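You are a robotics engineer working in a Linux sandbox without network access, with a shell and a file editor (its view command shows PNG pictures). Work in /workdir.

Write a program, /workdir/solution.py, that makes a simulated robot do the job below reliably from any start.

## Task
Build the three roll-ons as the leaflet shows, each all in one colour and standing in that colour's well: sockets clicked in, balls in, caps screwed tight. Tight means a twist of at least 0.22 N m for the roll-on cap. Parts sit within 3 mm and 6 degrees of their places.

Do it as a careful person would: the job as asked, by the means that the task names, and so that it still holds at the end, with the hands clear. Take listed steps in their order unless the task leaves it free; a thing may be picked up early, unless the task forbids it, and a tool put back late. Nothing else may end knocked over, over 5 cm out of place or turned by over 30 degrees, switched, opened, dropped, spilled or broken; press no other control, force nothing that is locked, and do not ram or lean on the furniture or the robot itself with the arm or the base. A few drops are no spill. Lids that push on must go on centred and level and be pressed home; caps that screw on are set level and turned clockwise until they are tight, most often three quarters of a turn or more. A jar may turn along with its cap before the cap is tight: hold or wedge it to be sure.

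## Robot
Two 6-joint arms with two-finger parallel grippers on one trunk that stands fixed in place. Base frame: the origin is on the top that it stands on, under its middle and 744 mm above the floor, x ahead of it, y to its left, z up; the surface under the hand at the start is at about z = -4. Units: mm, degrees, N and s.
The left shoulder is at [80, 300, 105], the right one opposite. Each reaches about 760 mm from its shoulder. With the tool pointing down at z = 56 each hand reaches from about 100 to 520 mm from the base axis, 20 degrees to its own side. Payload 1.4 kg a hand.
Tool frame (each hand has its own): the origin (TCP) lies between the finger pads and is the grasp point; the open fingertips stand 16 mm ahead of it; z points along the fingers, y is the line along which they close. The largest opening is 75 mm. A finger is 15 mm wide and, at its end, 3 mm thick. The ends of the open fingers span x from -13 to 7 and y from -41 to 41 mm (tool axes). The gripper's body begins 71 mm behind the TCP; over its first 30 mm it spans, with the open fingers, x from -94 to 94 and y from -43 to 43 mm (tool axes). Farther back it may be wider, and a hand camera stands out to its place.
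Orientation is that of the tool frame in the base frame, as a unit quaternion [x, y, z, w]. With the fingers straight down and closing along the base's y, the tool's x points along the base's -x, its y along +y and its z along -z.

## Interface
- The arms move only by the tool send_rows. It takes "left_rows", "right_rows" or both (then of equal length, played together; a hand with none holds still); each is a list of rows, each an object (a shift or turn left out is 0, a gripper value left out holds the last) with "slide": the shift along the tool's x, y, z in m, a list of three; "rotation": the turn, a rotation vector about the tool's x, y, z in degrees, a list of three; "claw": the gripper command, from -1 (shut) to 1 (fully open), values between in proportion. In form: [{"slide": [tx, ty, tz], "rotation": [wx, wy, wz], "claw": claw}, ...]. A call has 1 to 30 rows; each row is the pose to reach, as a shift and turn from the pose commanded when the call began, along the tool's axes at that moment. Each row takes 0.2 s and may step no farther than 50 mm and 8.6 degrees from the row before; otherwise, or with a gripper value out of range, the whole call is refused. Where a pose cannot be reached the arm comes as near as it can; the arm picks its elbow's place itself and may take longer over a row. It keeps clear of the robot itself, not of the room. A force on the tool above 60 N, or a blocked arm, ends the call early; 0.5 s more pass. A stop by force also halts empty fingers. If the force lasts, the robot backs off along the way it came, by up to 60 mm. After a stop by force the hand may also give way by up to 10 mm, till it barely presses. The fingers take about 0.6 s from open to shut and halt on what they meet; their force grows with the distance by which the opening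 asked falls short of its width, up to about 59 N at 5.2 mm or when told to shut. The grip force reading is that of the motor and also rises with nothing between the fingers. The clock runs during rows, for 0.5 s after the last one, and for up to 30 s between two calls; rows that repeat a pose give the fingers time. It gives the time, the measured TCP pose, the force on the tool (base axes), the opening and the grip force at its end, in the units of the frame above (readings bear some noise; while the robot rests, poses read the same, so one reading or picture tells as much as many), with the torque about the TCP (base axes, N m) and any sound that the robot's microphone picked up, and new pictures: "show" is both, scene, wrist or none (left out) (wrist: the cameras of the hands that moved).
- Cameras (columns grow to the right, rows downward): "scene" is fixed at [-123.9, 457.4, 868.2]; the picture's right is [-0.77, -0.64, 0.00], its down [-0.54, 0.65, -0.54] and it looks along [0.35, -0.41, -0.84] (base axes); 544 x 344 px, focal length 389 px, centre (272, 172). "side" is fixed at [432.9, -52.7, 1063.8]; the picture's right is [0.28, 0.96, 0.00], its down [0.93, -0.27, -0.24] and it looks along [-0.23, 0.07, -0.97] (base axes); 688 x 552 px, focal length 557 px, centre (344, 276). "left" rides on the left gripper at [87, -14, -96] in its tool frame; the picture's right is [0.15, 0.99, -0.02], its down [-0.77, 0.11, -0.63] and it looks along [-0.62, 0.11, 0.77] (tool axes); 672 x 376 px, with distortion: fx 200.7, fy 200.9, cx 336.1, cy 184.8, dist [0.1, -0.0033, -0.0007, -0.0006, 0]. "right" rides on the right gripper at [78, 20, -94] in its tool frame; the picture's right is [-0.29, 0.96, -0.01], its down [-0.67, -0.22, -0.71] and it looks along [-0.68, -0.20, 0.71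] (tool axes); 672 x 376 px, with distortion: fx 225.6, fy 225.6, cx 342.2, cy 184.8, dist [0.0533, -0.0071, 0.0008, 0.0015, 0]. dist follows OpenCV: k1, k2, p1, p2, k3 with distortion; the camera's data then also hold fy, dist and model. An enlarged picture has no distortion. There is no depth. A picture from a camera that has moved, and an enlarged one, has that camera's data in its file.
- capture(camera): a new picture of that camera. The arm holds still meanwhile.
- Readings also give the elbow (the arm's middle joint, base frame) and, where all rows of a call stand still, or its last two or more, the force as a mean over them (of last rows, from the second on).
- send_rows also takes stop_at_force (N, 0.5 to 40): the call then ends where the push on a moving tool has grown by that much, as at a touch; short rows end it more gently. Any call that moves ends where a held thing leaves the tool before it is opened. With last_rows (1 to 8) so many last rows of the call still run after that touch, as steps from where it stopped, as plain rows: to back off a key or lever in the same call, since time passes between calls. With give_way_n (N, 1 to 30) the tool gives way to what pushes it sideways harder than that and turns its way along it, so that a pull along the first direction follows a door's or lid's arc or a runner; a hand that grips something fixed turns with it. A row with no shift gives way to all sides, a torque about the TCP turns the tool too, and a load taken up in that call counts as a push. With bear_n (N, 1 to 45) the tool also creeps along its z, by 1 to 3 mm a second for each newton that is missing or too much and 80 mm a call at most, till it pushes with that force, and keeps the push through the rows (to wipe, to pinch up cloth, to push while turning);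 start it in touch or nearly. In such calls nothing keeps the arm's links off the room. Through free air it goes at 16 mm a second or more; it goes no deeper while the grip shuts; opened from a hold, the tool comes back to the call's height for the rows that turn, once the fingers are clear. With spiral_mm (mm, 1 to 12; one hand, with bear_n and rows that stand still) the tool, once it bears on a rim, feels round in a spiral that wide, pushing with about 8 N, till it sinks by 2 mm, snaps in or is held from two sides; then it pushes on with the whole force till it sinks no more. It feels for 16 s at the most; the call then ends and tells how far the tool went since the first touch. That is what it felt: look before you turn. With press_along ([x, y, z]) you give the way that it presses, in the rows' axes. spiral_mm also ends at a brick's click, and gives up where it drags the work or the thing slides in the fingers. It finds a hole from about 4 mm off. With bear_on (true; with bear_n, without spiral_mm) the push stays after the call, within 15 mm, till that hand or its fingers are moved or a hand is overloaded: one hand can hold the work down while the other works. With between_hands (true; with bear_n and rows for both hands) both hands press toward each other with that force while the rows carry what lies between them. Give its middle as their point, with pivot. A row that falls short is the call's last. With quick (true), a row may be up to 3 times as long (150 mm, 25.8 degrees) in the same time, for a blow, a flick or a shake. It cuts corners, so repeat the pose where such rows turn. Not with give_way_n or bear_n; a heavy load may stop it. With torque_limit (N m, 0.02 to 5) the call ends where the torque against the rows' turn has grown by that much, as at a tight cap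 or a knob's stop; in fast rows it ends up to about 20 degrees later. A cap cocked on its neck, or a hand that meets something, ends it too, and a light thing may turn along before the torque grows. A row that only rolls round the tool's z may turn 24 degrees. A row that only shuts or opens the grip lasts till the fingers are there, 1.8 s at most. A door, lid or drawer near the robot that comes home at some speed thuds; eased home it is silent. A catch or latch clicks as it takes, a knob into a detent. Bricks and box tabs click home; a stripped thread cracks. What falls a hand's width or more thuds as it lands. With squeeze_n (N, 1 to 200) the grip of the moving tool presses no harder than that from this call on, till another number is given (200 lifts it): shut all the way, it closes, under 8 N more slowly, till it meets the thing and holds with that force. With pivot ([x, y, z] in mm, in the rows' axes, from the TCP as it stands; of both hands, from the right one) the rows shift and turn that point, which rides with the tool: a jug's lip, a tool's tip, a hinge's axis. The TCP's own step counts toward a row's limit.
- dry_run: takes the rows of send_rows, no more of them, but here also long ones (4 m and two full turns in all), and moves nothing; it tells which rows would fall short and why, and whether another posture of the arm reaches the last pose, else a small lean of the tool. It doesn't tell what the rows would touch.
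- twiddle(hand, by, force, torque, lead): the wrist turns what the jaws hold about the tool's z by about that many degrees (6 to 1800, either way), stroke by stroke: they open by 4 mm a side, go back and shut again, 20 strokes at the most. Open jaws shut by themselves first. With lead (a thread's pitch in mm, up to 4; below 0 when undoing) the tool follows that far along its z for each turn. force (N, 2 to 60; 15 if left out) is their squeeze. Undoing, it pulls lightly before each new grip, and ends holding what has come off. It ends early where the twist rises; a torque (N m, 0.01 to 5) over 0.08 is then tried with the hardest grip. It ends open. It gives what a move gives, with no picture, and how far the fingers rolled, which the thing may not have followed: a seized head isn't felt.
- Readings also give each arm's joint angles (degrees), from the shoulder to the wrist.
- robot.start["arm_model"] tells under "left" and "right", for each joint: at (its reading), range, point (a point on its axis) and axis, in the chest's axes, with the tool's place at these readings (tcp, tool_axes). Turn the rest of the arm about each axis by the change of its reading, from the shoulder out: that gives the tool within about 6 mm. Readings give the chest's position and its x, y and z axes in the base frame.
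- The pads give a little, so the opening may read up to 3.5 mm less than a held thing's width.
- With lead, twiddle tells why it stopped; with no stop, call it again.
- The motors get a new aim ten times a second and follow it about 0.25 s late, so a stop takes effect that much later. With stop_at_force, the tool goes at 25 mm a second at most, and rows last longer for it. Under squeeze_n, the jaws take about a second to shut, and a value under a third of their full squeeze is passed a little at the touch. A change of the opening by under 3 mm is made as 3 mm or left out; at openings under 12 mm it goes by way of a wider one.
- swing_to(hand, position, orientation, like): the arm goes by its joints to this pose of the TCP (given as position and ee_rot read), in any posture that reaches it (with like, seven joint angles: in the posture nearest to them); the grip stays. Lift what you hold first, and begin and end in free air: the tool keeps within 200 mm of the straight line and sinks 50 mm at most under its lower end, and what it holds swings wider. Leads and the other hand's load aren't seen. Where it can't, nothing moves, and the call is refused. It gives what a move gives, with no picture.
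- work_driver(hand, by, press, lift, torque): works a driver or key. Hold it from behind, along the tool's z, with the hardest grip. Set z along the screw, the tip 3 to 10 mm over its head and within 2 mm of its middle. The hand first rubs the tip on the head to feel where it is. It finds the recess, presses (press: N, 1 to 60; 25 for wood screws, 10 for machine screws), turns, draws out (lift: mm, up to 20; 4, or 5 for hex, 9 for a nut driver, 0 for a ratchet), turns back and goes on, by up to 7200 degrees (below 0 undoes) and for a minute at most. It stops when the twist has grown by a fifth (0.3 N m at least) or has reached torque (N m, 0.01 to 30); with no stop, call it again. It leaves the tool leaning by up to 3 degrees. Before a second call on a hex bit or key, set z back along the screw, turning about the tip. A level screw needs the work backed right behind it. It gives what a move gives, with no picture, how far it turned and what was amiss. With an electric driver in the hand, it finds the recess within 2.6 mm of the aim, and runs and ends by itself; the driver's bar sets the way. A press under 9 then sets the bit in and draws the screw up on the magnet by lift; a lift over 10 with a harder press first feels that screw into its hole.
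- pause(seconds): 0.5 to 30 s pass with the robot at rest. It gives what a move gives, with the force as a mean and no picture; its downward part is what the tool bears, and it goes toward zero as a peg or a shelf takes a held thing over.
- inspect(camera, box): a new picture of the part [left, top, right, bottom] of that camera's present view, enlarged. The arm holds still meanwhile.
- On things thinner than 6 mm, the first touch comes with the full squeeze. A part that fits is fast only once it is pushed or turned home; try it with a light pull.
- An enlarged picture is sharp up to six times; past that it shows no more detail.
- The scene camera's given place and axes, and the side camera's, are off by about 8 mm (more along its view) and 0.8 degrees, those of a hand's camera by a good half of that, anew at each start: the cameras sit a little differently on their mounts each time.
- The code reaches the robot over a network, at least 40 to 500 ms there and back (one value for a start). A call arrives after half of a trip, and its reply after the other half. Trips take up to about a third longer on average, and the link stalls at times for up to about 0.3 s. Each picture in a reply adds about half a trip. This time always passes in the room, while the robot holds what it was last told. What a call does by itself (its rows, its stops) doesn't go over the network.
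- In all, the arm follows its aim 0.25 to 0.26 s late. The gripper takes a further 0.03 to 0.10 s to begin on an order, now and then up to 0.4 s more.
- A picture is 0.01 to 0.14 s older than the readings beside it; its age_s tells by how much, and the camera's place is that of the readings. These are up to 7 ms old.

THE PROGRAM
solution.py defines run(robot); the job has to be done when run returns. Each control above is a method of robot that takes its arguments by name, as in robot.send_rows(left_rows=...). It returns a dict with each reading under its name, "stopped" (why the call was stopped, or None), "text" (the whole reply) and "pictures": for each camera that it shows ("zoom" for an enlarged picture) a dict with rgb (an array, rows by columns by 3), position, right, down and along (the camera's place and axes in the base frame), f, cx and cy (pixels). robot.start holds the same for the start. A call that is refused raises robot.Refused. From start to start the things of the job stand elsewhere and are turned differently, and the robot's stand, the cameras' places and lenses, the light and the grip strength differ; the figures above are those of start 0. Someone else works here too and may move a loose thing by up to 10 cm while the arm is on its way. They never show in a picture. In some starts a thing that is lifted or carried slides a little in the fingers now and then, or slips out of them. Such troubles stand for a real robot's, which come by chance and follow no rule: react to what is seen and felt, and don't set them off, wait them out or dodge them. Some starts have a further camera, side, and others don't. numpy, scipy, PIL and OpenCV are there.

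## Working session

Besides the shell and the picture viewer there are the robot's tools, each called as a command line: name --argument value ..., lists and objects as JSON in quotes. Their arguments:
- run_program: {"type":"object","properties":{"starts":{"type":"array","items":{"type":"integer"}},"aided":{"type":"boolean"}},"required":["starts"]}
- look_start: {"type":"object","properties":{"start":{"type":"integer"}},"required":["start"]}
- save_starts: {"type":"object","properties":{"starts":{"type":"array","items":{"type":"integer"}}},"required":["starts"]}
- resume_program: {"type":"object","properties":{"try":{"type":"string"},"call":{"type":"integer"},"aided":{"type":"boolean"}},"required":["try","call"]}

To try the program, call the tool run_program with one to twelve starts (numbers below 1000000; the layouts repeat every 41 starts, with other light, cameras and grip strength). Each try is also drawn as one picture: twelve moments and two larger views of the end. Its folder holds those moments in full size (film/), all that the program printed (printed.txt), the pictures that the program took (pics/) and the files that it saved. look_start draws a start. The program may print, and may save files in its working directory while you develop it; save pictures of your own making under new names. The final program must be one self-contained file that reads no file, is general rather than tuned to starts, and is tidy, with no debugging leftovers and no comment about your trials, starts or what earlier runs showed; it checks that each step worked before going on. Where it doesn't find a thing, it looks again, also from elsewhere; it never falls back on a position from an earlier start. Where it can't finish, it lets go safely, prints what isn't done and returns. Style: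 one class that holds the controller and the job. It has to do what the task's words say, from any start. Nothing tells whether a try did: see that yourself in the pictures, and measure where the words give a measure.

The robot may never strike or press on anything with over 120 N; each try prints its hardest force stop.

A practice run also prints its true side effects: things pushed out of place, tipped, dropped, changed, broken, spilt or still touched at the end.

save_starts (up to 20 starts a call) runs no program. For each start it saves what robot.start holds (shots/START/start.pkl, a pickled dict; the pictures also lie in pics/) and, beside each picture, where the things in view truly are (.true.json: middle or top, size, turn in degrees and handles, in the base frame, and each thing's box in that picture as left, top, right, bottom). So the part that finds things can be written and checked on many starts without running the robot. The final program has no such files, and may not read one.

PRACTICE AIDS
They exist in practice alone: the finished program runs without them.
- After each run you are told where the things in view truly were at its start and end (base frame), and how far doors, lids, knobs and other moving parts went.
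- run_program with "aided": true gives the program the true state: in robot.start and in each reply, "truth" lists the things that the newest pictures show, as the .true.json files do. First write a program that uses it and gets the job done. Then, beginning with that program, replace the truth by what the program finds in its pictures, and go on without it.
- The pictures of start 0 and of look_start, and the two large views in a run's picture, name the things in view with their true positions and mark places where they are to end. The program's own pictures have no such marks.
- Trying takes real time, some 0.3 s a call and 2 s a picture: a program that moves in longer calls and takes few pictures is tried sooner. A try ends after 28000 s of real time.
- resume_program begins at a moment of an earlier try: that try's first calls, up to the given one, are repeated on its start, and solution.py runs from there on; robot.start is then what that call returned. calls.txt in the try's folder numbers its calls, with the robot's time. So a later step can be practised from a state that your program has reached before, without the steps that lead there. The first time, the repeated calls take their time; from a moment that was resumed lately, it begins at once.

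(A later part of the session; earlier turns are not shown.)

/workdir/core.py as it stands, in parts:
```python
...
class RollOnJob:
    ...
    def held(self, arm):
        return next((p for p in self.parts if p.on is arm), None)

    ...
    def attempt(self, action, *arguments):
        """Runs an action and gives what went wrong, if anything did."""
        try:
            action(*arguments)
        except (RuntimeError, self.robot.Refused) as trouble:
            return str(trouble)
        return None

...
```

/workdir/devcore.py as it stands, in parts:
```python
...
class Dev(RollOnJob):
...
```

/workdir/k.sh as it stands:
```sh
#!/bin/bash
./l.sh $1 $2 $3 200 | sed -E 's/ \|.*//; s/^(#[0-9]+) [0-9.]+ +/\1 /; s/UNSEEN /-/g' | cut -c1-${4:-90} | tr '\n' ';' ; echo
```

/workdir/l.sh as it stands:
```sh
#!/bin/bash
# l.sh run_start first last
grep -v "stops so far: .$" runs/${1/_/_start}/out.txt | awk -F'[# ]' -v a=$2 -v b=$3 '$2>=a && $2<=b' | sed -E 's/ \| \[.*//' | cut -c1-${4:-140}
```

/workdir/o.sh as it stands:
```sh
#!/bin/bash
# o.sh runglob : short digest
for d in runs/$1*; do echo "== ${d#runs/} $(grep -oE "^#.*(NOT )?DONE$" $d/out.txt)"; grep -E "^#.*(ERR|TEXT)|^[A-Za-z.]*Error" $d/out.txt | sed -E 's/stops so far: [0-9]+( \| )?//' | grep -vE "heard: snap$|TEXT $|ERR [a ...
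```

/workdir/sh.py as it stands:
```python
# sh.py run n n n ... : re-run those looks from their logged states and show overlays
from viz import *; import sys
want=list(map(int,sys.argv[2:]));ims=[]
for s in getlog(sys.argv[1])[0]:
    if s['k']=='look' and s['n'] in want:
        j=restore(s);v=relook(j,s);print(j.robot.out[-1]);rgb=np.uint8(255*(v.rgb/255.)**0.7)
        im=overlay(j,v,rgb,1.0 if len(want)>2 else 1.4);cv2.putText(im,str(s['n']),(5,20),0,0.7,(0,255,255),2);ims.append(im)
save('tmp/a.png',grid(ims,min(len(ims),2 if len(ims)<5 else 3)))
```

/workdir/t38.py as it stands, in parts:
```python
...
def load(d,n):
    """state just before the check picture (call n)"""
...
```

run_program --starts '[203,246,248,250,253,255,257,261,263,266,270,275]'

```text
start 203: the program ran to its end; ended at 945 s after 579 calls; force stops 0; side effects: none; picture: runs/033_start203/film.png
truly, at the start (base frame, mm): marble holder middle [370.0, -64.0, 12.0], turned 90.0 degrees; roll-on bottle middle [373.0, -320.0, 36.0], turned -178.0 degrees; roller ball middle [261.0, -249.0, 18.0], turned 95.0 degrees; roll-on bottle middle [428.0, 312.0, 36.0], turned -106.0 degrees; roller ball middle [236.0, -344.0, 18.0], turned -142.0 degrees; roll-on bottle middle [404.0, -256.0, 36.0], turned 174.0 degrees; roller ball middle [252.0, -402.0, 18.0], turned 59.0 degrees; ball socket middle [299.0, 229.0, 14.0], turned 144.0 degrees; roll-on cap middle [423.0, 237.0, 25.0], turned 39.0 degrees; ball socket middle [293.0, 175.0, 14.0], turned -3.0 degrees; roll-on cap middle [367.0, -397.0, 25.0], turned -88.0 degrees; ball socket middle [345.0, 307.0, 14.0], turned 17.0 degrees; roll-on cap middle [423.0, 134.0, 25.0], turned -101.0 degrees; parts tray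 middle [373.0, 230.0, 4.0], turned -96.0 degrees; parts tray middle [317.0, -329.0, 4.0], turned -93.0 degrees; roll-on set leaflet middle [657.0, -45.0, 130.0], turned -99.0 degrees
truly, at the end (base frame, mm): marble holder middle [370.0, -64.0, 12.0], turned 90.0 degrees; roll-on bottle middle [370.0, -145.0, 40.0], turned -16.0 degrees; roller ball middle [369.0, 15.0, 88.0], turned 176.0 degrees; roll-on bottle middle [369.0, -64.0, 40.0], turned 179.0 degrees; roller ball middle [370.0, -145.0, 88.0], turned 0.0 degrees; roll-on bottle middle [369.0, 15.0, 40.0], turned -98.0 degrees; roller ball middle [369.0, -64.0, 88.0], turned 147.0 degrees; ball socket middle [370.0, -145.0, 80.0], turned -154.0 degrees; roll-on cap middle [370.0, -145.0, 86.0], turned -112.0 degrees; ball socket middle [369.0, -64.0, 80.0], turned -4.0 degrees; roll-on cap middle [369.0, -64.0, 86.0], turned -111.0 degrees; ball socket middle [369.0, 15.0, 80.0], turned 33.0 degrees; roll-on cap middle [369.0, 15.0, 86.0], turned 133.0 degrees; parts tray middle [317.0, -330.0, 4.0], turned -93.0 degrees; parts tray middle [373.0, 230.0, 4.0], turned -96.0 degrees

start 246: the program ran to its end; ended at 1007 s after 660 calls; force stops 0; side effects: none; picture: runs/033_start246/film.png
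truly, at the start (base frame, mm): marble holder middle [346.0, 25.0, 11.0], turned -29.0 degrees; roll-on bottle middle [405.0, 301.0, 36.0], turned -100.0 degrees; roller ball middle [257.0, -221.0, 18.0], turned 117.0 degrees; roll-on bottle middle [364.0, 372.0, 36.0], turned -67.0 degrees; roller ball middle [256.0, -301.0, 18.0], turned 123.0 degrees; roll-on bottle middle [374.0, 214.0, 36.0], turned 124.0 degrees; roller ball middle [255.0, -381.0, 18.0], turned 121.0 degrees; ball socket middle [247.0, 302.0, 13.0], turned -138.0 degrees; roll-on cap middle [370.0, -368.0, 25.0], turned -41.0 degrees; ball socket middle [247.0, 370.0, 13.0], turned -136.0 degrees; roll-on cap middle [369.0, -304.0, 25.0], turned -65.0 degrees; ball socket middle [238.0, 245.0, 13.0], turned -97.0 degrees; roll-on cap middle [375.0, -214.0, 25.0], turned 94.0 degrees; parts tray middle [317.0, 310.0, 4.0], turned -91.0 degrees; parts tray middle [316.0, -302.0, 4.0], turned -91.0 degrees; roll-on set leaflet middle [612.0, 50.0, 129.0], turned -91.0 degrees
truly, at the end (base frame, mm): marble holder middle [346.0, 25.0, 11.0], turned -29.0 degrees; roll-on bottle middle [275.0, 66.0, 40.0], turned -111.0 degrees; roller ball middle [418.0, -15.0, 89.0], turned 142.0 degrees; roll-on bottle middle [346.0, 26.0, 40.0], turned -118.0 degrees; roller ball middle [346.0, 26.0, 89.0], turned -152.0 degrees; roll-on bottle middle [418.0, -15.0, 40.0], turned -151.0 degrees; roller ball middle [275.0, 66.0, 89.0], turned -123.0 degrees; ball socket middle [275.0, 66.0, 80.0], turned 162.0 degrees; roll-on cap middle [275.0, 66.0, 87.0], turned -47.0 degrees; ball socket middle [346.0, 26.0, 80.0], turned 135.0 degrees; roll-on cap middle [346.0, 26.0, 87.0], turned 178.0 degrees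; ball socket middle [418.0, -15.0, 80.0], turned -174.0 degrees; roll-on cap middle [418.0, -15.0, 87.0], turned -48.0 degrees; parts tray middle [317.0, 310.0, 4.0], turned -91.0 degrees; parts tray middle [316.0, -302.0, 4.0], turned -91.0 degrees

start 248: the program ran to its end; ended at 1008 s after 625 calls; force stops 0; side effects: none; picture: runs/033_start248/film.png
truly, at the start (base frame, mm): marble holder middle [395.0, -84.0, 10.0], turned 94.0 degrees; roll-on bottle middle [451.0, -472.0, 34.0], turned 70.0 degrees; roller ball middle [304.0, -329.0, 16.0], turned -24.0 degrees; roll-on bottle middle [328.0, 325.0, 34.0], turned -152.0 degrees; roller ball middle [346.0, -397.0, 16.0], turned 53.0 degrees; roll-on bottle middle [410.0, 170.0, 34.0], turned -101.0 degrees; roller ball middle [361.0, -484.0, 16.0], turned -163.0 degrees; ball socket middle [251.0, 219.0, 11.0], turned 168.0 degrees; roll-on cap middle [417.0, -395.0, 23.0], turned -86.0 degrees; ball socket middle [228.0, 294.0, 11.0], turned 4.0 degrees; roll-on cap middle [382.0, 258.0, 23.0], turned -45.0 degrees; ball socket middle [302.0, 141.0, 11.0], turned -33.0 degrees; roll-on cap middle [399.0, -312.0, 23.0], turned -175.0 degrees; parts tray middle [317.0, 229.0, 1.0], turned -73.0 degrees; parts tray middle [374.0, -393.0, 1.0], turned -78.0 degrees; roll-on set leaflet middle [678.0, -108.0, 127.0], turned -88.0 degrees
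truly, at the end (base frame, mm): marble holder middle [395.0, -84.0, 10.0], turned 94.0 degrees; roll-on bottle middle [401.0, -166.0, 39.0], turned -129.0 degrees; roller ball middle [401.0, -166.0, 88.0], turned 119.0 degrees; roll-on bottle middle [395.0, -84.0, 39.0], turned -156.0 degrees; roller ball middle [390.0, -2.0, 87.0], turned 123.0 degrees; roll-on bottle middle [390.0, -2.0, 39.0], turned -114.0 degrees; roller ball middle [395.0, -84.0, 87.0], turned -93.0 degrees; ball socket middle [401.0, -166.0, 79.0], turned -125.0 degrees; roll-on cap middle [401.0, -166.0, 86.0], turned -96.0 degrees; ball socket middle [395.0, -84.0, 79.0], turned -52.0 degrees; roll-on cap middle [395.0, -84.0, 86.0], turned 167.0 degrees; ball socket middle [390.0, -2.0, 79.0], turned -29.0 degrees; roll-on cap middle [390.0, -2.0, 86.0], turned 140.0 degrees; parts tray middle [317.0, 229.0, 1.0], turned -73.0 degrees; parts tray middle [374.0, -393.0, 1.0], turned -78.0 degrees

start 250: the program ran to its end; ended at 1004 s after 596 calls; force stops 0; side effects: none; picture: runs/033_start250/film.png
truly, at the start (base frame, mm): marble holder middle [338.0, -24.0, 4.0], turned 5.0 degrees; roll-on bottle middle [404.0, 321.0, 25.0], turned -126.0 degrees; roller ball middle [218.0, -245.0, 9.0], turned -53.0 degrees; roll-on bottle middle [396.0, 392.0, 25.0], turned -92.0 degrees; roller ball middle [221.0, -327.0, 9.0], turned 69.0 degrees; roll-on bottle middle [412.0, 254.0, 25.0], turned -70.0 degrees; roller ball middle [224.0, -408.0, 9.0], turned 178.0 degrees; ball socket middle [260.0, 399.0, 6.0], turned 105.0 degrees; roll-on cap middle [365.0, -391.0, 15.0], turned -83.0 degrees; ball socket middle [266.0, 324.0, 6.0], turned -51.0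 degrees; roll-on cap middle [324.0, -310.0, 15.0], turned -150.0 degrees; ball socket middle [301.0, 238.0, 6.0], turned 114.0 degrees; roll-on cap middle [313.0, -245.0, 15.0], turned 136.0 degrees; parts tray middle [347.0, 313.0, -3.0], turned -86.0 degrees; parts tray middle [278.0, -325.0, -3.0], turned -88.0 degrees; roll-on set leaflet middle [597.0, -70.0, 123.0], turned -84.0 degrees
truly, at the end (base frame, mm): marble holder middle [336.0, -25.0, 4.0], turned 5.0 degrees; roll-on bottle middle [266.0, -31.0, 29.0], turned -172.0 degrees; roller ball middle [406.0, -18.0, 70.0], turned 46.0 degrees; roll-on bottle middle [336.0, -24.0, 29.0], turned -75.0 degrees; roller ball middle [266.0, -31.0, 70.0], turned -130.0 degrees; roll-on bottle middle [406.0, -18.0, 29.0], turned -54.0 degrees; roller ball middle [336.0, -24.0, 70.0], turned -54.0 degrees; ball socket middle [266.0, -31.0, 63.0], turned 74.0 degrees; roll-on cap middle [266.0, -31.0, 69.0], turned 154.0 degrees; ball socket middle [336.0, -24.0, 63.0], turned 4.0 degrees; roll-on cap middle [336.0, -24.0, 69.0], turned 109.0 degrees; ball socket middle [406.0, -18.0, 63.0], turned 137.0 degrees; roll-on cap middle [406.0, -18.0, 69.0], turned -2.0 degrees; parts tray middle [278.0, -325.0, -3.0], turned -88.0 degrees; parts tray middle [347.0, 313.0, -3.0], turned -86.0 degrees

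start 253: the program ran to its end; ended at 924 s after 569 calls; force stops 0; side effects: none; picture: runs/033_start253/film.png
truly, at the start (base frame, mm): marble holder middle [245.0, 45.0, 13.0], turned -143.0 degrees; roll-on bottle middle [349.0, 343.0, 35.0], turned 157.0 degrees; roller ball middle [226.0, -159.0, 19.0], turned 14.0 degrees; roll-on bottle middle [317.0, 432.0, 35.0], turned 163.0 degrees; roller ball middle [219.0, -245.0, 19.0], turned 168.0 degrees; roll-on bottle middle [355.0, -165.0, 35.0], turned 175.0 degrees; roller ball middle [213.0, -331.0, 19.0], turned -119.0 degrees; ball socket middle [220.0, 272.0, 15.0], turned 158.0 degrees; roll-on cap middle [343.0, -233.0, 25.0], turned 4.0 degrees; ball socket middle [227.0, 422.0, 15.0], turned 157.0 degrees; roll-on cap middle [317.0, -362.0, 25.0], turned 70.0 degrees; ball socket middle [205.0, 346.0, 15.0], turned -158.0 degrees; roll-on cap middle [348.0, 278.0, 25.0], turned 64.0 degrees; parts tray middle [286.0, 352.0, 6.0], turned -88.0 degrees; parts tray middle [275.0, -249.0, 6.0], turned -94.0 degrees; roll-on set leaflet middle [573.0, 102.0, 131.0], turned -87.0 degrees
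truly, at the end (base frame, mm): marble holder middle [245.0, 45.0, 13.0], turned -143.0 degrees; roll-on bottle middle [304.0, 91.0, 39.0], turned 70.0 degrees; roller ball middle [244.0, 46.0, 84.0], turned 103.0 degrees; roll-on bottle middle [244.0, 46.0, 39.0], turned 149.0 degrees; roller ball middle [185.0, 1.0, 84.0], turned -48.0 degrees; roll-on bottle middle [185.0, 1.0, 39.0], turned -136.0 degrees; roller ball middle [304.0, 91.0, 84.0], turned 32.0 degrees; ball socket middle [304.0, 91.0, 76.0], turned 119.0 degrees; roll-on cap middle [304.0, 91.0, 82.0], turned -32.0 degrees; ball socket middle [244.0, 46.0, 76.0], turned 135.0 degrees; roll-on cap middle [244.0, 46.0, 82.0], turned 63.0 degrees; ball socket middle [185.0, 1.0, 76.0], turned 140.0 degrees; roll-on cap middle [185.0, 1.0, 82.0], turned 177.0 degrees; parts tray middle [275.0, -249.0, 6.0], turned -94.0 degrees; parts tray middle [286.0, 352.0, 6.0], turned -88.0 degrees; roll-on set leaflet middle [573.0, 102.0, 131.0], turned -87.0 degrees

start 255: the program ran to its end; ended at 988 s after 634 calls; force stops 0; side effects: none; picture: runs/033_start255/film.png
truly, at the start (base frame, mm): marble holder middle [366.0, 56.0, 11.0], turned 51.0 degrees; roll-on bottle middle [422.0, 437.0, 34.0], turned -110.0 degrees; roller ball middle [231.0, -156.0, 17.0], turned -134.0 degrees; roll-on bottle middle [400.0, -227.0, 34.0], turned 146.0 degrees; roller ball middle [256.0, -231.0, 17.0], turned -177.0 degrees; roll-on bottle middle [454.0, 247.0, 34.0], turned 141.0 degrees; roller ball middle [257.0, -316.0, 17.0], turned -174.0 degrees; ball socket middle [313.0, 418.0, 13.0], turned -135.0 degrees; roll-on cap middle [396.0, -127.0, 24.0], turned 140.0 degrees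; ball socket middle [303.0, 352.0, 13.0], turned -30.0 degrees; roll-on cap middle [406.0, -311.0, 24.0], turned -140.0 degrees; ball socket middle [304.0, 258.0, 13.0], turned 44.0 degrees; roll-on cap middle [446.0, 347.0, 24.0], turned 97.0 degrees; parts tray middle [376.0, 348.0, 4.0], turned -91.0 degrees; parts tray middle [321.0, -230.0, 4.0], turned -89.0 degrees; roll-on set leaflet middle [656.0, 40.0, 129.0], turned -97.0 degrees
truly, at the end (base frame, mm): marble holder middle [367.0, 56.0, 11.0], turned 51.0 degrees; roll-on bottle middle [318.0, -4.0, 38.0], turned -146.0 degrees; roller ball middle [416.0, 117.0, 84.0], turned -85.0 degrees; roll-on bottle middle [367.0, 55.0, 38.0], turned -144.0 degrees; roller ball middle [367.0, 55.0, 84.0], turned -115.0 degrees; roll-on bottle middle [416.0, 117.0, 38.0], turned 147.0 degrees; ball socket middle [318.0, -4.0, 76.0], turned -176.0 degrees; roll-on cap middle [318.0, -4.0, 83.0], turned 88.0 degrees; ball socket middle [367.0, 55.0, 76.0], turned -48.0 degrees; roll-on cap middle [367.0, 55.0, 83.0], turned -166.0 degrees; ball socket middle [416.0, 117.0, 76.0], turned 37.0 degrees; roll-on cap middle [416.0, 117.0, 83.0], turned 22.0 degrees; parts tray middle [321.0, -230.0, 4.0], turned -89.0 degrees; parts tray middle [376.0, 348.0, 4.0], turned -91.0 degrees

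start 257: the program ran to its end; ended at 1237 s after 627 calls; force stops 0; side effects: none; picture: runs/033_start257/film.png
truly, at the start (base frame, mm): marble holder middle [426.0, 42.0, 9.0], turned 64.0 degrees; roll-on bottle middle [401.0, -200.0, 31.0], turned -34.0 degrees; roller ball middle [273.0, -161.0, 15.0], turned -89.0 degrees; roll-on bottle middle [370.0, -280.0, 31.0], turned -81.0 degrees; roller ball middle [260.0, -238.0, 15.0], turned 139.0 degrees; roll-on bottle middle [413.0, 310.0, 31.0], turned 159.0 degrees; roller ball middle [246.0, -315.0, 15.0], turned 113.0 degrees; ball socket middle [342.0, 479.0, 11.0], turned -38.0 degrees; roll-on cap middle [428.0, 376.0, 21.0], turned 48.0 degrees; ball socket middle [330.0, 394.0, 11.0], turned 49.0 degrees; roll-on cap middle [441.0, 441.0, 21.0], turned -118.0 degrees; ball socket middle [310.0, 331.0, 11.0], turned -41.0 degrees; roll-on cap middle [351.0, -340.0, 21.0], turned 85.0 degrees; parts tray middle [382.0, 389.0, 3.0], turned -98.0 degrees; parts tray middle [322.0, -249.0, 3.0], turned -100.0 degrees; roll-on set leaflet middle [645.0, 8.0, 128.0], turned -97.0 degrees
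truly, at the end (base frame, mm): marble holder middle [424.0, 43.0, 9.0], turned 64.0 degrees; roll-on bottle middle [393.0, -22.0, 35.0], turned -1.0 degrees; roller ball middle [424.0, 44.0, 78.0], turned -144.0 degrees; roll-on bottle middle [424.0, 44.0, 35.0], turned -139.0 degrees; roller ball middle [456.0, 108.0, 79.0], turned -133.0 degrees; roll-on bottle middle [456.0, 108.0, 35.0], turned -177.0 degrees; roller ball middle [393.0, -22.0, 78.0], turned -162.0 degrees; ball socket middle [393.0, -22.0, 70.0], turned 1.0 degrees; roll-on cap middle [393.0, -22.0, 76.0], turned 166.0 degrees; ball socket middle [424.0, 44.0, 70.0], turned 2.0 degrees; roll-on cap middle [424.0, 44.0, 76.0], turned 13.0 degrees; ball socket middle [456.0, 108.0, 70.0], turned 67.0 degrees; roll-on cap middle [456.0, 108.0, 76.0], turned 25.0 degrees; parts tray middle [322.0, -249.0, 3.0], turned -100.0 degrees; parts tray middle [382.0, 389.0, 3.0], turned -98.0 degrees

start 261: the program ran to its end; ended at 1026 s after 607 calls; force stops 0; side effects: none; picture: runs/033_start261/film.png
truly, at the start (base frame, mm): marble holder middle [330.0, 81.0, 14.0], turned -179.0 degrees; roll-on bottle middle [325.0, -121.0, 38.0], turned -21.0 degrees; roller ball middle [232.0, -146.0, 20.0], turned 79.0 degrees; roll-on bottle middle [349.0, -304.0, 38.0], turned 16.0 degrees; roller ball middle [240.0, -230.0, 20.0], turned 27.0 degrees; roll-on bottle middle [351.0, -233.0, 38.0], turned -152.0 degrees; roller ball middle [249.0, -314.0, 20.0], turned -141.0 degrees; ball socket middle [257.0, 275.0, 16.0], turned -64.0 degrees; roll-on cap middle [394.0, 258.0, 27.0], turned 130.0 degrees; ball socket middle [258.0, 332.0, 16.0], turned -52.0 degrees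; roll-on cap middle [372.0, 438.0, 27.0], turned 115.0 degrees; ball socket middle [239.0, 425.0, 16.0], turned 133.0 degrees; roll-on cap middle [367.0, 351.0, 27.0], turned 163.0 degrees; parts tray middle [316.0, 348.0, 6.0], turned -85.0 degrees; parts tray middle [298.0, -224.0, 6.0], turned -84.0 degrees; roll-on set leaflet middle [609.0, 119.0, 132.0], turned -95.0 degrees
truly, at the end (base frame, mm): marble holder middle [330.0, 81.0, 14.0], turned -179.0 degrees; roll-on bottle middle [412.0, 83.0, 43.0], turned 45.0 degrees; roller ball middle [412.0, 83.0, 91.0], turned 152.0 degrees; roll-on bottle middle [331.0, 81.0, 43.0], turned -114.0 degrees; roller ball middle [249.0, 80.0, 91.0], turned 103.0 degrees; roll-on bottle middle [249.0, 80.0, 43.0], turned -34.0 degrees; roller ball middle [331.0, 81.0, 91.0], turned -30.0 degrees; ball socket middle [412.0, 83.0, 83.0], turned 42.0 degrees; roll-on cap middle [412.0, 83.0, 90.0], turned 14.0 degrees; ball socket middle [331.0, 81.0, 83.0], turned -92.0 degrees; roll-on cap middle [331.0, 81.0, 90.0], turned -30.0 degrees; ball socket middle [249.0, 80.0, 83.0], turned 71.0 degrees; roll-on cap middle [249.0, 80.0, 90.0], turned 34.0 degrees; parts tray middle [316.0, 348.0, 6.0], turned -85.0 degrees; parts tray middle [298.0, -224.0, 6.0], turned -84.0 degrees; roll-on set leaflet middle [609.0, 119.0, 132.0], turned -95.0 degrees

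start 263: the program ran to its end; ended at 1020 s after 653 calls; force stops 0; side effects: none; picture: runs/033_start263/film.png
truly, at the start (base frame, mm): marble holder middle [342.0, 40.0, 13.0], turned 47.0 degrees; roll-on bottle middle [375.0, 423.0, 35.0], turned -1.0 degrees; roller ball middle [248.0, -191.0, 18.0], turned 92.0 degrees; roll-on bottle middle [349.0, -374.0, 35.0], turned -171.0 degrees; roller ball middle [233.0, -246.0, 18.0], turned 20.0 degrees; roll-on bottle middle [378.0, 310.0, 35.0], turned -158.0 degrees; roller ball middle [221.0, -368.0, 18.0], turned 126.0 degrees; ball socket middle [249.0, 271.0, 14.0], turned -78.0 degrees; roll-on cap middle [383.0, -272.0, 25.0], turned 12.0 degrees; ball socket middle [277.0, 417.0, 14.0], turned -34.0 degrees; roll-on cap middle [345.0, -215.0, 25.0], turned -119.0 degrees; ball socket middle [234.0, 343.0, 14.0], turned -86.0 degrees; roll-on cap middle [369.0, 242.0, 25.0], turned 122.0 degrees; parts tray middle [305.0, 335.0, 5.0], turned -91.0 degrees; parts tray middle [301.0, -274.0, 5.0], turned -93.0 degrees; roll-on set leaflet middle [629.0, -12.0, 131.0], turned -94.0 degrees
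truly, at the end (base frame, mm): marble holder middle [342.0, 40.0, 13.0], turned 47.0 degrees; roll-on bottle middle [291.0, -16.0, 39.0], turned -7.0 degrees; roller ball middle [394.0, 95.0, 84.0], turned 175.0 degrees; roll-on bottle middle [343.0, 39.0, 39.0], turned -71.0 degrees; roller ball middle [343.0, 39.0, 84.0], turned 119.0 degrees; roll-on bottle middle [394.0, 95.0, 39.0], turned -173.0 degrees; roller ball middle [291.0, -16.0, 84.0], turned -61.0 degrees; ball socket middle [291.0, -16.0, 76.0], turned -82.0 degrees; roll-on cap middle [291.0, -16.0, 82.0], turned 49.0 degrees; ball socket middle [343.0, 39.0, 76.0], turned -69.0 degrees; roll-on cap middle [343.0, 39.0, 82.0], turned 158.0 degrees; ball socket middle [394.0, 95.0, 76.0], turned -97.0 degrees; roll-on cap middle [394.0, 95.0, 82.0], turned 80.0 degrees; parts tray middle [305.0, 335.0, 5.0], turned -91.0 degrees; parts tray middle [301.0, -274.0, 5.0], turned -93.0 degrees

start 266: the program ran to its end; ended at 988 s after 569 calls; force stops 0; side effects: none; picture: runs/033_start266/film.png
truly, at the start (base frame, mm): marble holder middle [404.0, 106.0, 5.0], turned 4.0 degrees; roll-on bottle middle [380.0, -198.0, 27.0], turned 174.0 degrees; roller ball middle [251.0, -131.0, 11.0], turned -79.0 degrees; roll-on bottle middle [400.0, -265.0, 27.0], turned -128.0 degrees; roller ball middle [269.0, -209.0, 11.0], turned -167.0 degrees; roll-on bottle middle [386.0, 286.0, 27.0], turned -111.0 degrees; roller ball middle [287.0, -287.0, 11.0], turned -165.0 degrees; ball socket middle [245.0, 399.0, 7.0], turned 18.0 degrees; roll-on cap middle [380.0, 441.0, 17.0], turned 33.0 degrees; ball socket middle [282.0, 466.0, 7.0], turned 81.0 degrees; roll-on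 cap middle [380.0, 370.0, 17.0], turned -93.0 degrees; ball socket middle [264.0, 303.0, 7.0], turned 177.0 degrees; roll-on cap middle [391.0, -84.0, 17.0], turned 7.0 degrees; parts tray middle [320.0, 374.0, -2.0], turned -97.0 degrees; parts tray middle [330.0, -195.0, -2.0], turned -77.0 degrees; roll-on set leaflet middle [684.0, 139.0, 124.0], turned -94.0 degrees
truly, at the end (base frame, mm): marble holder middle [404.0, 106.0, 5.0], turned 4.0 degrees; roll-on bottle middle [331.0, 101.0, 31.0], turned -172.0 degrees; roller ball middle [331.0, 101.0, 74.0], turned 168.0 degrees; roll-on bottle middle [403.0, 106.0, 31.0], turned -79.0 degrees; roller ball middle [476.0, 111.0, 74.0], turned 176.0 degrees; roll-on bottle middle [476.0, 111.0, 31.0], turned -40.0 degrees; roller ball middle [403.0, 106.0, 74.0], turned -111.0 degrees; ball socket middle [331.0, 101.0, 66.0], turned 80.0 degrees; roll-on cap middle [331.0, 101.0, 72.0], turned -83.0 degrees; roll-on cap middle [403.0, 106.0, 72.0], turned 168.0 degrees; ball socket middle [476.0, 111.0, 66.0], turned -95.0 degrees; roll-on cap middle [476.0, 111.0, 72.0], turned -23.0 degrees; parts tray middle [320.0, 374.0, -2.0], turned -97.0 degrees; parts tray middle [330.0, -194.0, -2.0], turned -77.0 degrees

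start 270: the program ran to its end; ended at 1073 s after 699 calls; force stops 0; side effects: none; picture: runs/033_start270/film.png
truly, at the start (base frame, mm): marble holder middle [320.0, 22.0, 12.0], turned 145.0 degrees; roll-on bottle middle [393.0, -412.0, 34.0], turned -132.0 degrees; roller ball middle [237.0, -264.0, 18.0], turned -70.0 degrees; roll-on bottle middle [344.0, -311.0, 34.0], turned -91.0 degrees; roller ball middle [256.0, -346.0, 18.0], turned -104.0 degrees; roll-on bottle middle [393.0, 222.0, 34.0], turned 89.0 degrees; roller ball middle [274.0, -429.0, 18.0], turned -11.0 degrees; ball socket middle [287.0, 224.0, 14.0], turned 43.0 degrees; roll-on cap middle [340.0, -234.0, 24.0], turned 178.0 degrees; ball socket middle [304.0, 343.0, 14.0], turned -74.0 degrees; roll-on cap middle [393.0, 302.0, 24.0], turned 44.0 degrees; ball socket middle [299.0, 291.0, 14.0], turned 81.0 degrees; roll-on cap middle [397.0, 373.0, 24.0], turned -98.0 degrees; parts tray middle [345.0, 282.0, 5.0], turned -91.0 degrees; parts tray middle [310.0, -334.0, 5.0], turned -77.0 degrees; roll-on set leaflet middle [609.0, 13.0, 131.0], turned -88.0 degrees
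truly, at the end (base frame, mm): marble holder middle [320.0, 23.0, 12.0], turned 145.0 degrees; roll-on bottle middle [381.0, -20.0, 38.0], turned -14.0 degrees; roller ball middle [381.0, -20.0, 82.0], turned 64.0 degrees; roll-on bottle middle [319.0, 23.0, 38.0], turned -25.0 degrees; roller ball middle [259.0, 66.0, 83.0], turned -6.0 degrees; roll-on bottle middle [259.0, 66.0, 38.0], turned 61.0 degrees; roller ball middle [319.0, 23.0, 82.0], turned 94.0 degrees; ball socket middle [381.0, -20.0, 75.0], turned 89.0 degrees; roll-on cap middle [381.0, -20.0, 81.0], turned 19.0 degrees; ball socket middle [319.0, 23.0, 75.0], turned -128.0 degrees; roll-on cap middle [319.0, 23.0, 81.0], turned 164.0 degrees; ball socket middle [259.0, 66.0, 75.0], turned 58.0 degrees; roll-on cap middle [259.0, 66.0, 81.0], turned -4.0 degrees; parts tray middle [310.0, -334.0, 5.0], turned -77.0 degrees; parts tray middle [345.0, 282.0, 5.0], turned -91.0 degrees

start 275: the program ran to its end; ended at 982 s after 555 calls; force stops 0; side effects: none; picture: runs/033_start275/film.png
truly, at the start (base frame, mm): marble holder middle [314.0, 248.0, 12.0], turned -173.0 degrees; roll-on bottle middle [309.0, 426.0, 36.0], turned 46.0 degrees; roller ball middle [277.0, -45.0, 18.0], turned 146.0 degrees; roll-on bottle middle [295.0, 553.0, 36.0], turned 92.0 degrees; roller ball middle [303.0, -128.0, 18.0], turned -32.0 degrees; roll-on bottle middle [393.0, -85.0, 36.0], turned -12.0 degrees; roller ball middle [321.0, -236.0, 18.0], turned 148.0 degrees; ball socket middle [148.0, 613.0, 14.0], turned -179.0 degrees; roll-on cap middle [395.0, -22.0, 25.0], turned 15.0 degrees; ball socket middle [172.0, 499.0, 14.0], turned -8.0 degrees; roll-on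 cap middle [423.0, -185.0, 25.0], turned 92.0 degrees; ball socket middle [180.0, 405.0, 14.0], turned -10.0 degrees; roll-on cap middle [265.0, 626.0, 25.0], turned -95.0 degrees; parts tray middle [359.0, -110.0, 5.0], turned -72.0 degrees; roll-on set leaflet middle [614.0, 168.0, 130.0], turned -84.0 degrees; parts tray middle [227.0, 525.0, 5.0], turned -82.0 degrees
truly, at the end (base frame, mm): marble holder middle [313.0, 248.0, 12.0], turned -173.0 degrees; roll-on bottle middle [391.0, 258.0, 40.0], turned 48.0 degrees; roller ball middle [391.0, 258.0, 87.0], turned -128.0 degrees; roll-on bottle middle [313.0, 249.0, 40.0], turned 78.0 degrees; roller ball middle [313.0, 249.0, 87.0], turned 92.0 degrees; roll-on bottle middle [235.0, 238.0, 40.0], turned -120.0 degrees; roller ball middle [235.0, 238.0, 88.0], turned -16.0 degrees; ball socket middle [391.0, 258.0, 78.0], turned 135.0 degrees; roll-on cap middle [391.0, 258.0, 85.0], turned 74.0 degrees; ball socket middle [313.0, 249.0, 78.0], turned -5.0 degrees; roll-on cap middle [313.0, 249.0, 85.0], turned 46.0 degrees; roll-on cap middle [235.0, 238.0, 85.0], turned 156.0 degrees; parts tray middle [227.0, 525.0, 5.0], turned -82.0 degrees; parts tray middle [360.0, -110.0, 5.0], turned -72.0 degrees
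```

```bash
cd /workdir && export OMP_NUM_THREADS=1 && ./o.sh 033 120 8; grep -h "agree" runs/033*/out.txt | awk '{print $4}' | paste - - | awk '{printf "%.3f\n",$2-$1}' | sort -n | head -4 | tr '\n' ' '; grep -H "loosen .* held" runs/033*/out.txt | awk '$6>7{print substr($1,15,3),$4,$6}' | tr '\n' ';'; python3 - <<'P'
from t38 import *
j,arm,rgb=load('031_203',311);cap=j.held(arm);j.t0=time.time();Dev.follow=lambda *a,**k:0
print(j.attempt(j.lift_roll_on,arm,cap));print('\n'.join(l[:110] for l in j.robot.out[-4:]))
P
```

```text
== 033_start203 #579 944.8 DONE
#148 something has been moved
== 033_start246 #660 1007.1 DONE
== 033_start248 #625 1008.4 DONE
#230 something has been moved
== 033_start250 #596 1003.6 DONE
#41 something has been moved
== 033_start253 #569 924.2 DONE
#88 the blue bottle is not to be seen
== 033_start255 #634 987.9 DONE
#230 stopped in row 3 (right hand): the held thing left the tool
== 033_start257 #627 1237.1 DONE
== 033_start261 #607 1025.9 DONE
#202 left hand: row 5 (row 5: the arm would meet the other arm; short by 10.0 mm and 0.0 degrees)
== 033_start263 #653 1020.2 DONE
== 033_start266 #569 988.3 DONE
#190 left hand: row 1 (row 1: the arm would meet the other arm; short by 25.0 mm and 0.0 degrees) #193 #196 #199
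== 033_start270 #699 1072.6 DONE
#177 it sits askew
#192 it does not go on #198
#220 it sits askew
== 033_start275 #555 982.3 DONE
0.013 0.014 0.014 0.016 None
#308 0  agree 0.963
#308 0  agree 0.982
#309 0  loosen pbo held 14.1
#309 0 look r f446 pwe pbo(14) pca(14) gca gap6.20 | [-0.4 -0.6 0.3] s0.991 0.4s
```

```bash
cd /workdir && ./k.sh 033_270 150 245 75; echo; ./k.sh 033_266 176 206 60; grep -m1 "would meet" runs/033_start266/out.txt | cut -c1-400
```

```text
#155 bear l [ 0.7 -1.7 50.6] moved [ -2.8 -0.4 -11.7] w 37.2;#159 look l f775 gwe gbo gso;#159 off gso [-0.4 0.5 5.8] tilt 2.1;#159 off gso [-0. 0. 5.4] tilt 0.3;#159 MARK gso real 261 cpu 28;#159 off gso [-0. 0. 5.4] tilt 0.3;#159 plan gso left 65.6 [8. 0.] lean 8 ;#161 look l f208 pwe gwe bwe pbo gbo bbo pso gso wba wba pca;#163 look l f681 pwe gwe pbo gbo pso gso;#165 grip gso -0.5;#166 look l f522 pwe gwe pbo gbo pso gso(2) gap0.05;#173 bear l [-3.5 4.1 44.9] moved [ 1.1 -3.9 -13.2] w 37.3;#177 look l f756 pwe gwe pbo gbo pso gso(4);#177 off gso [-2.1 0.4 3.3] tilt 8.5;#177 ERR advance it sits askew;#177 MARK gso real 295 cpu 32;#177 off gso [-2.1 0.4 3.3] tilt 8.5;#177 plan gso right 65.6 [8. 0.] lean 8 ;#180 look r f242 pwe gwe bwe pbo gbo bbo pso gso(6) bso;#183 look r f750 pwe pbo pso -gso;#184 look r f242 pwe gwe bwe pbo gbo bbo pso gso bso;#185 grip gso 1.3;#187 loosen gso held 5.6;#187 look r f750 pwe gwe pbo gbo pso gso(5) gap2.40;#189 look r f364 pwe gwe bwe pbo gbo bbo pso gso bso gca bca gap0.24;#189 off gso [-0.3 -0.3 24.3] tilt 0.5 F [1.2 0.7 1.8] w 39.1;#191 look r f364 pwe gwe bwe pbo gbo bbo pso gso bso gca bca gap0.29;#191 off gso [-0.2 -0.7 11.8] tilt 0.2 F [-0.2 -0.1 1.8] w 39.1;#191 off gso [-0.2 -0.7 11.8] tilt 0.2 F [-0.2 -0.1 1.8] w 39.1;#192 off gso [ 3.4 4.3 12.1] tilt 1.7 F [-0.5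 0.7 4.9] w 39.1;#192 ERR advance it does not go on;#193 MARK gso real 330 cpu 38;#195 look r f364 pwe gwe bwe pbo gbo bbo pso gso bso gca bca gap0.14;#195 off gso [-0.7 0.4 23.6] tilt 0.2 F [0.2 0.2 1.3] w 39.1;#197 look r f364 pwe gwe bwe pbo gbo bbo pso gso bso gca bca gap0.28;#197 off gso [-0.2 -0.1 11.6] tilt 0.4 F [-0.7 -0.3 1.3] w 39.1;#197 off gso [-0.2 -0.1 11.6] tilt 0.4 F [-0.7 -0.3 1.3] w 39.1;#198 off gso [ 2.8 4.5 11.3] tilt 1.5 F [-2.2 -0.3 6.9] w 39.1;#198 ERR advance it does not go on;#199 MARK gso real 346 cpu 40;#201 look r f363 pwe gwe bwe pbo gbo bbo pso gso bso gca bca gap0.12;#201 off gso [ 1.3 1.1 23.6] tilt 0.3 F [-0.2 0.5 1.7] w 39.1;#203 look r f363 pwe gwe bwe pbo gbo bbo pso gso bso gca bca gap0.24;#203 off gso [ 0.3 -0.7 11.8] tilt 0.1 F [ 0.2 -1.5 0.6] w 39.1;#208 look r f363 pwe gwe bwe pbo gbo bbo pso gso bso gca bca gap0.16;#208 off gso [-0.4 0.3 11.5] tilt 0.1 F [1.7 3.7 0.9] w 39.1;#208 off gso [-0.4 0.3 11.5] tilt 0.1 F [1.7 3.7 0.9] w 39.1;#209 off gso [ 2.8 4. 10.9] tilt 1.3 F [-0.8 0.1 7.8] w 39.1;#216 bear r [ 1.2 0.6 27.1] moved [ -8.8 -4.6 -13.1] w 39.1;#220 look r f605 pwe gwe bwe pbo gbo bbo pso gso(3) gca bca;#220 off gso [-2.1 -0.4 7.5] tilt 9.2;#220 ERR advance it sits askew;#220 MARK gso real 385 cpu 43;#220 off gso [-2.1 -0.4 7.5] tilt 9.2;#220 plan gso left 62.9 [16. 0.] lean 16 ;#223 look l f208 pwe gwe bwe pbo gbo bbo pso gso wba pca;#225 look l f681 pwe gwe pbo gbo pso gso;#226 grip gso -0.6;#228 look l f675 pwe gwe pbo gbo pso gso gap0.45;#230 look l f360 gwe gbo gso pca gap0.19;#230 off gso [ 1.1 0.3 21.9] tilt 0.0 F [ 0.3 -0.1 2.3] w 37.1;#235 look l f381 pwe gwe pbo gbo pso gso pca gap0.08;#235 off gso [-1.2 -0.3 11. ] tilt 0.1 F [-0.4 1. -0.7] w 37.1;#237 look l f378 pwe gwe pbo gbo pso gso pca gap0.07;#237 off gso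 [-0.3 -0.2 11.3] tilt 0.2 F [-1.2 1. -1. ] w 37.1;#237 off gso [-0.3 -0.2 11.3] tilt 0.2 F [-1.2 1. -1. ] w 37.1;#238 off gso [ 1. -1.4 6.2] tilt 0.7 F [ 0.1 -1.6 4. ] w 37.1;#243 TEXT heard: snap;#243 bear l [ 2.4 -1.6 38.6] moved [ -7.6 6.4 -17.3] w 37.1;

#179 look l f762 gwe bwe gbo bbo gso bso;#179 off bso [-0.6 -0.4 0.3] tilt 0.7;#179 off bso [-0.5 -0.1 0.1] tilt 0.2;#179 MARK pba real 287 cpu 23;#179 plan wba left 57.1 [ 0. -90.] lean 0 ;#183 look l f232 wba wba wba;#185 look l f768 wba;#187 grip wba -0.8;#189 loosen wba held 1.0;#189 look l f762 wba wba gap0.78;#190 TEXT left hand out of reach, approached as far as the a;#191 ERR advance the arm fell short;#192 MARK pba real 307 cpu 27;#193 TEXT left hand out of reach, approached as far as the a;#194 ERR advance the arm fell short;#195 MARK pba real 310 cpu 27;#196 TEXT left hand out of reach, approached as far as the a;#197 ERR advance the arm fell short;#198 MARK pba real 312 cpu 28;#199 TEXT left hand out of reach, approached as far as the a;#200 ERR advance the arm fell short;#201 MARK pba real 315 cpu 28;#203 look l f516 pwe gwe bwe pbo gbo bbo pso gso bso wba bca;#203 off wba [-1.6 -0.6 32. ] tilt 0.0 F [ 2. -2.1 0.1] w 29;#205 look l f531 pwe gwe bwe pbo gbo bbo pso gso bso wba bca;#205 off wba [-1.1 0.9 22.7] tilt 0.0 F [ 2.8 -1.1 0.3] w 29;#205 off wba [-1.1 0.9 22.7] tilt 0.0 F [ 2.8 -1.1 0.3] w 29;#206 off wba [ 0.7 -0.4 13.2] tilt 0.0 F [ 1. -1.9 0.8] w 29;
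#190 320.1 TEXT left hand out of reach, approached as far as the arm can: row 1 (row 1: the arm would meet the other arm; short by 25.0 mm and 0.0 degrees)
```

```bash
cd /workdir && export OMP_NUM_THREADS=1 && ./k.sh 033_270 112 154 75; python3 sh.py 033_270 166 177 183 187 189 197 >/dev/null; grep -h " bear " runs/033_start270/out.txt | cut -c1-80
```

```text
#113 look l f416 pwe pbo pso pca gap0.08;#113 off pso [-0.8 -0.3 12.2] tilt 0.2 F [ 2.6 -1.2 1.6] w 37.2;#115 look l f418 pwe pbo pso pca gap0.10;#115 off pso [-0.8 -0.2 12.2] tilt 0.2 F [ 2. -2.9 1.6] w 37.2;#120 look l f414 pwe pbo pso pca gap0.11;#120 off pso [ 0.7 0.2 11.6] tilt 0.3 F [-0.1 0.6 0.6] w 37.2;#120 off pso [ 0.7 0.2 11.6] tilt 0.3 F [-0.1 0.6 0.6] w 37.2;#121 off pso [0.2 0.5 6.5] tilt 0.4 F [ 3.1 -3.7 3.5] w 37.2;#126 TEXT heard: snap;#126 bear l [ 0.1 -0.3 35.9] moved [ -5.3 1.9 -19.3] w 37.2;#130 look l f649 pwe pbo pso;#130 off pso [-0.1 0.1 -0.5] tilt 0.5;#130 off pso [-0.1 0. -0.6] tilt 0.1;#130 MARK gso real 204 cpu 24;#130 plan gso left 60.2 [ 0. 30.] lean 0 ;#132 look l f208 gso bso gca bca;#134 look l f718 gso bso;#135 grip gso -0.6;#137 loosen gso held 1.0;#137 look l f712 gso gap0.51;#139 look l f525 pwe gwe pbo gbo pso gso gap0.07;#139 off gso [-0.9 2.7 22.6] tilt 0.3 F [ 0.8 -0.5 1.3] w 37.2;#144 look l f525 pwe gwe pbo gbo pso gso gap0.09;#144 off gso [ 0.7 -1.1 11.2] tilt 0.3 F [-2.7 2.4 -2.7] w 37.2;#147 look l f529 pwe gwe pbo gbo pso gso gap0.09;#147 off gso [-0.4 0.1 11.3] tilt 0.4 F [ 1.3 -1.4 0.4] w 37.2;#147 off gso [-0.4 0.1 11.3] tilt 0.4 F [ 1.3 -1.4 0.4] w 37.2;#148 off gso [-0.2 0.1 6.2] tilt 0.4 F [ 2. -1.8 4.7] w 37.2;
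#126 186.6  bear l [ 0.1 -0.3 35.9] moved [ -5.3 1.9 -19.3] w 37.2
#155 228.1  bear l [ 0.7 -1.7 50.6] moved [ -2.8 -0.4 -11.7] w 37.2
#173 250.3  bear l [-3.5 4.1 44.9] moved [ 1.1 -3.9 -13.2] w 37.3
#216 308.2  bear r [ 1.2 0.6 27.1] moved [ -8.8 -4.6 -13.1] w 39.1
#243 345.5  bear l [ 2.4 -1.6 38.6] moved [ -7.6 6.4 -17.3] w 37.1
#269 380.7  bear l [-0.1 -0.2 30. ] moved [ -1. -0.1 -12.5] w 37.1
#303 430.9  bear r [-1.2 0.2 24.3] moved [ -1.8 -4.6 -14.7] w 20.0
#340 489.4  bear l [-0.7 1.4 23.4] moved [ -2.8 -0.6 -12.5] w 19.8
#372 540.5  bear l [ 1.1 0.6 24.4] moved [ -2.8 1. -12.4] w 19.9
```

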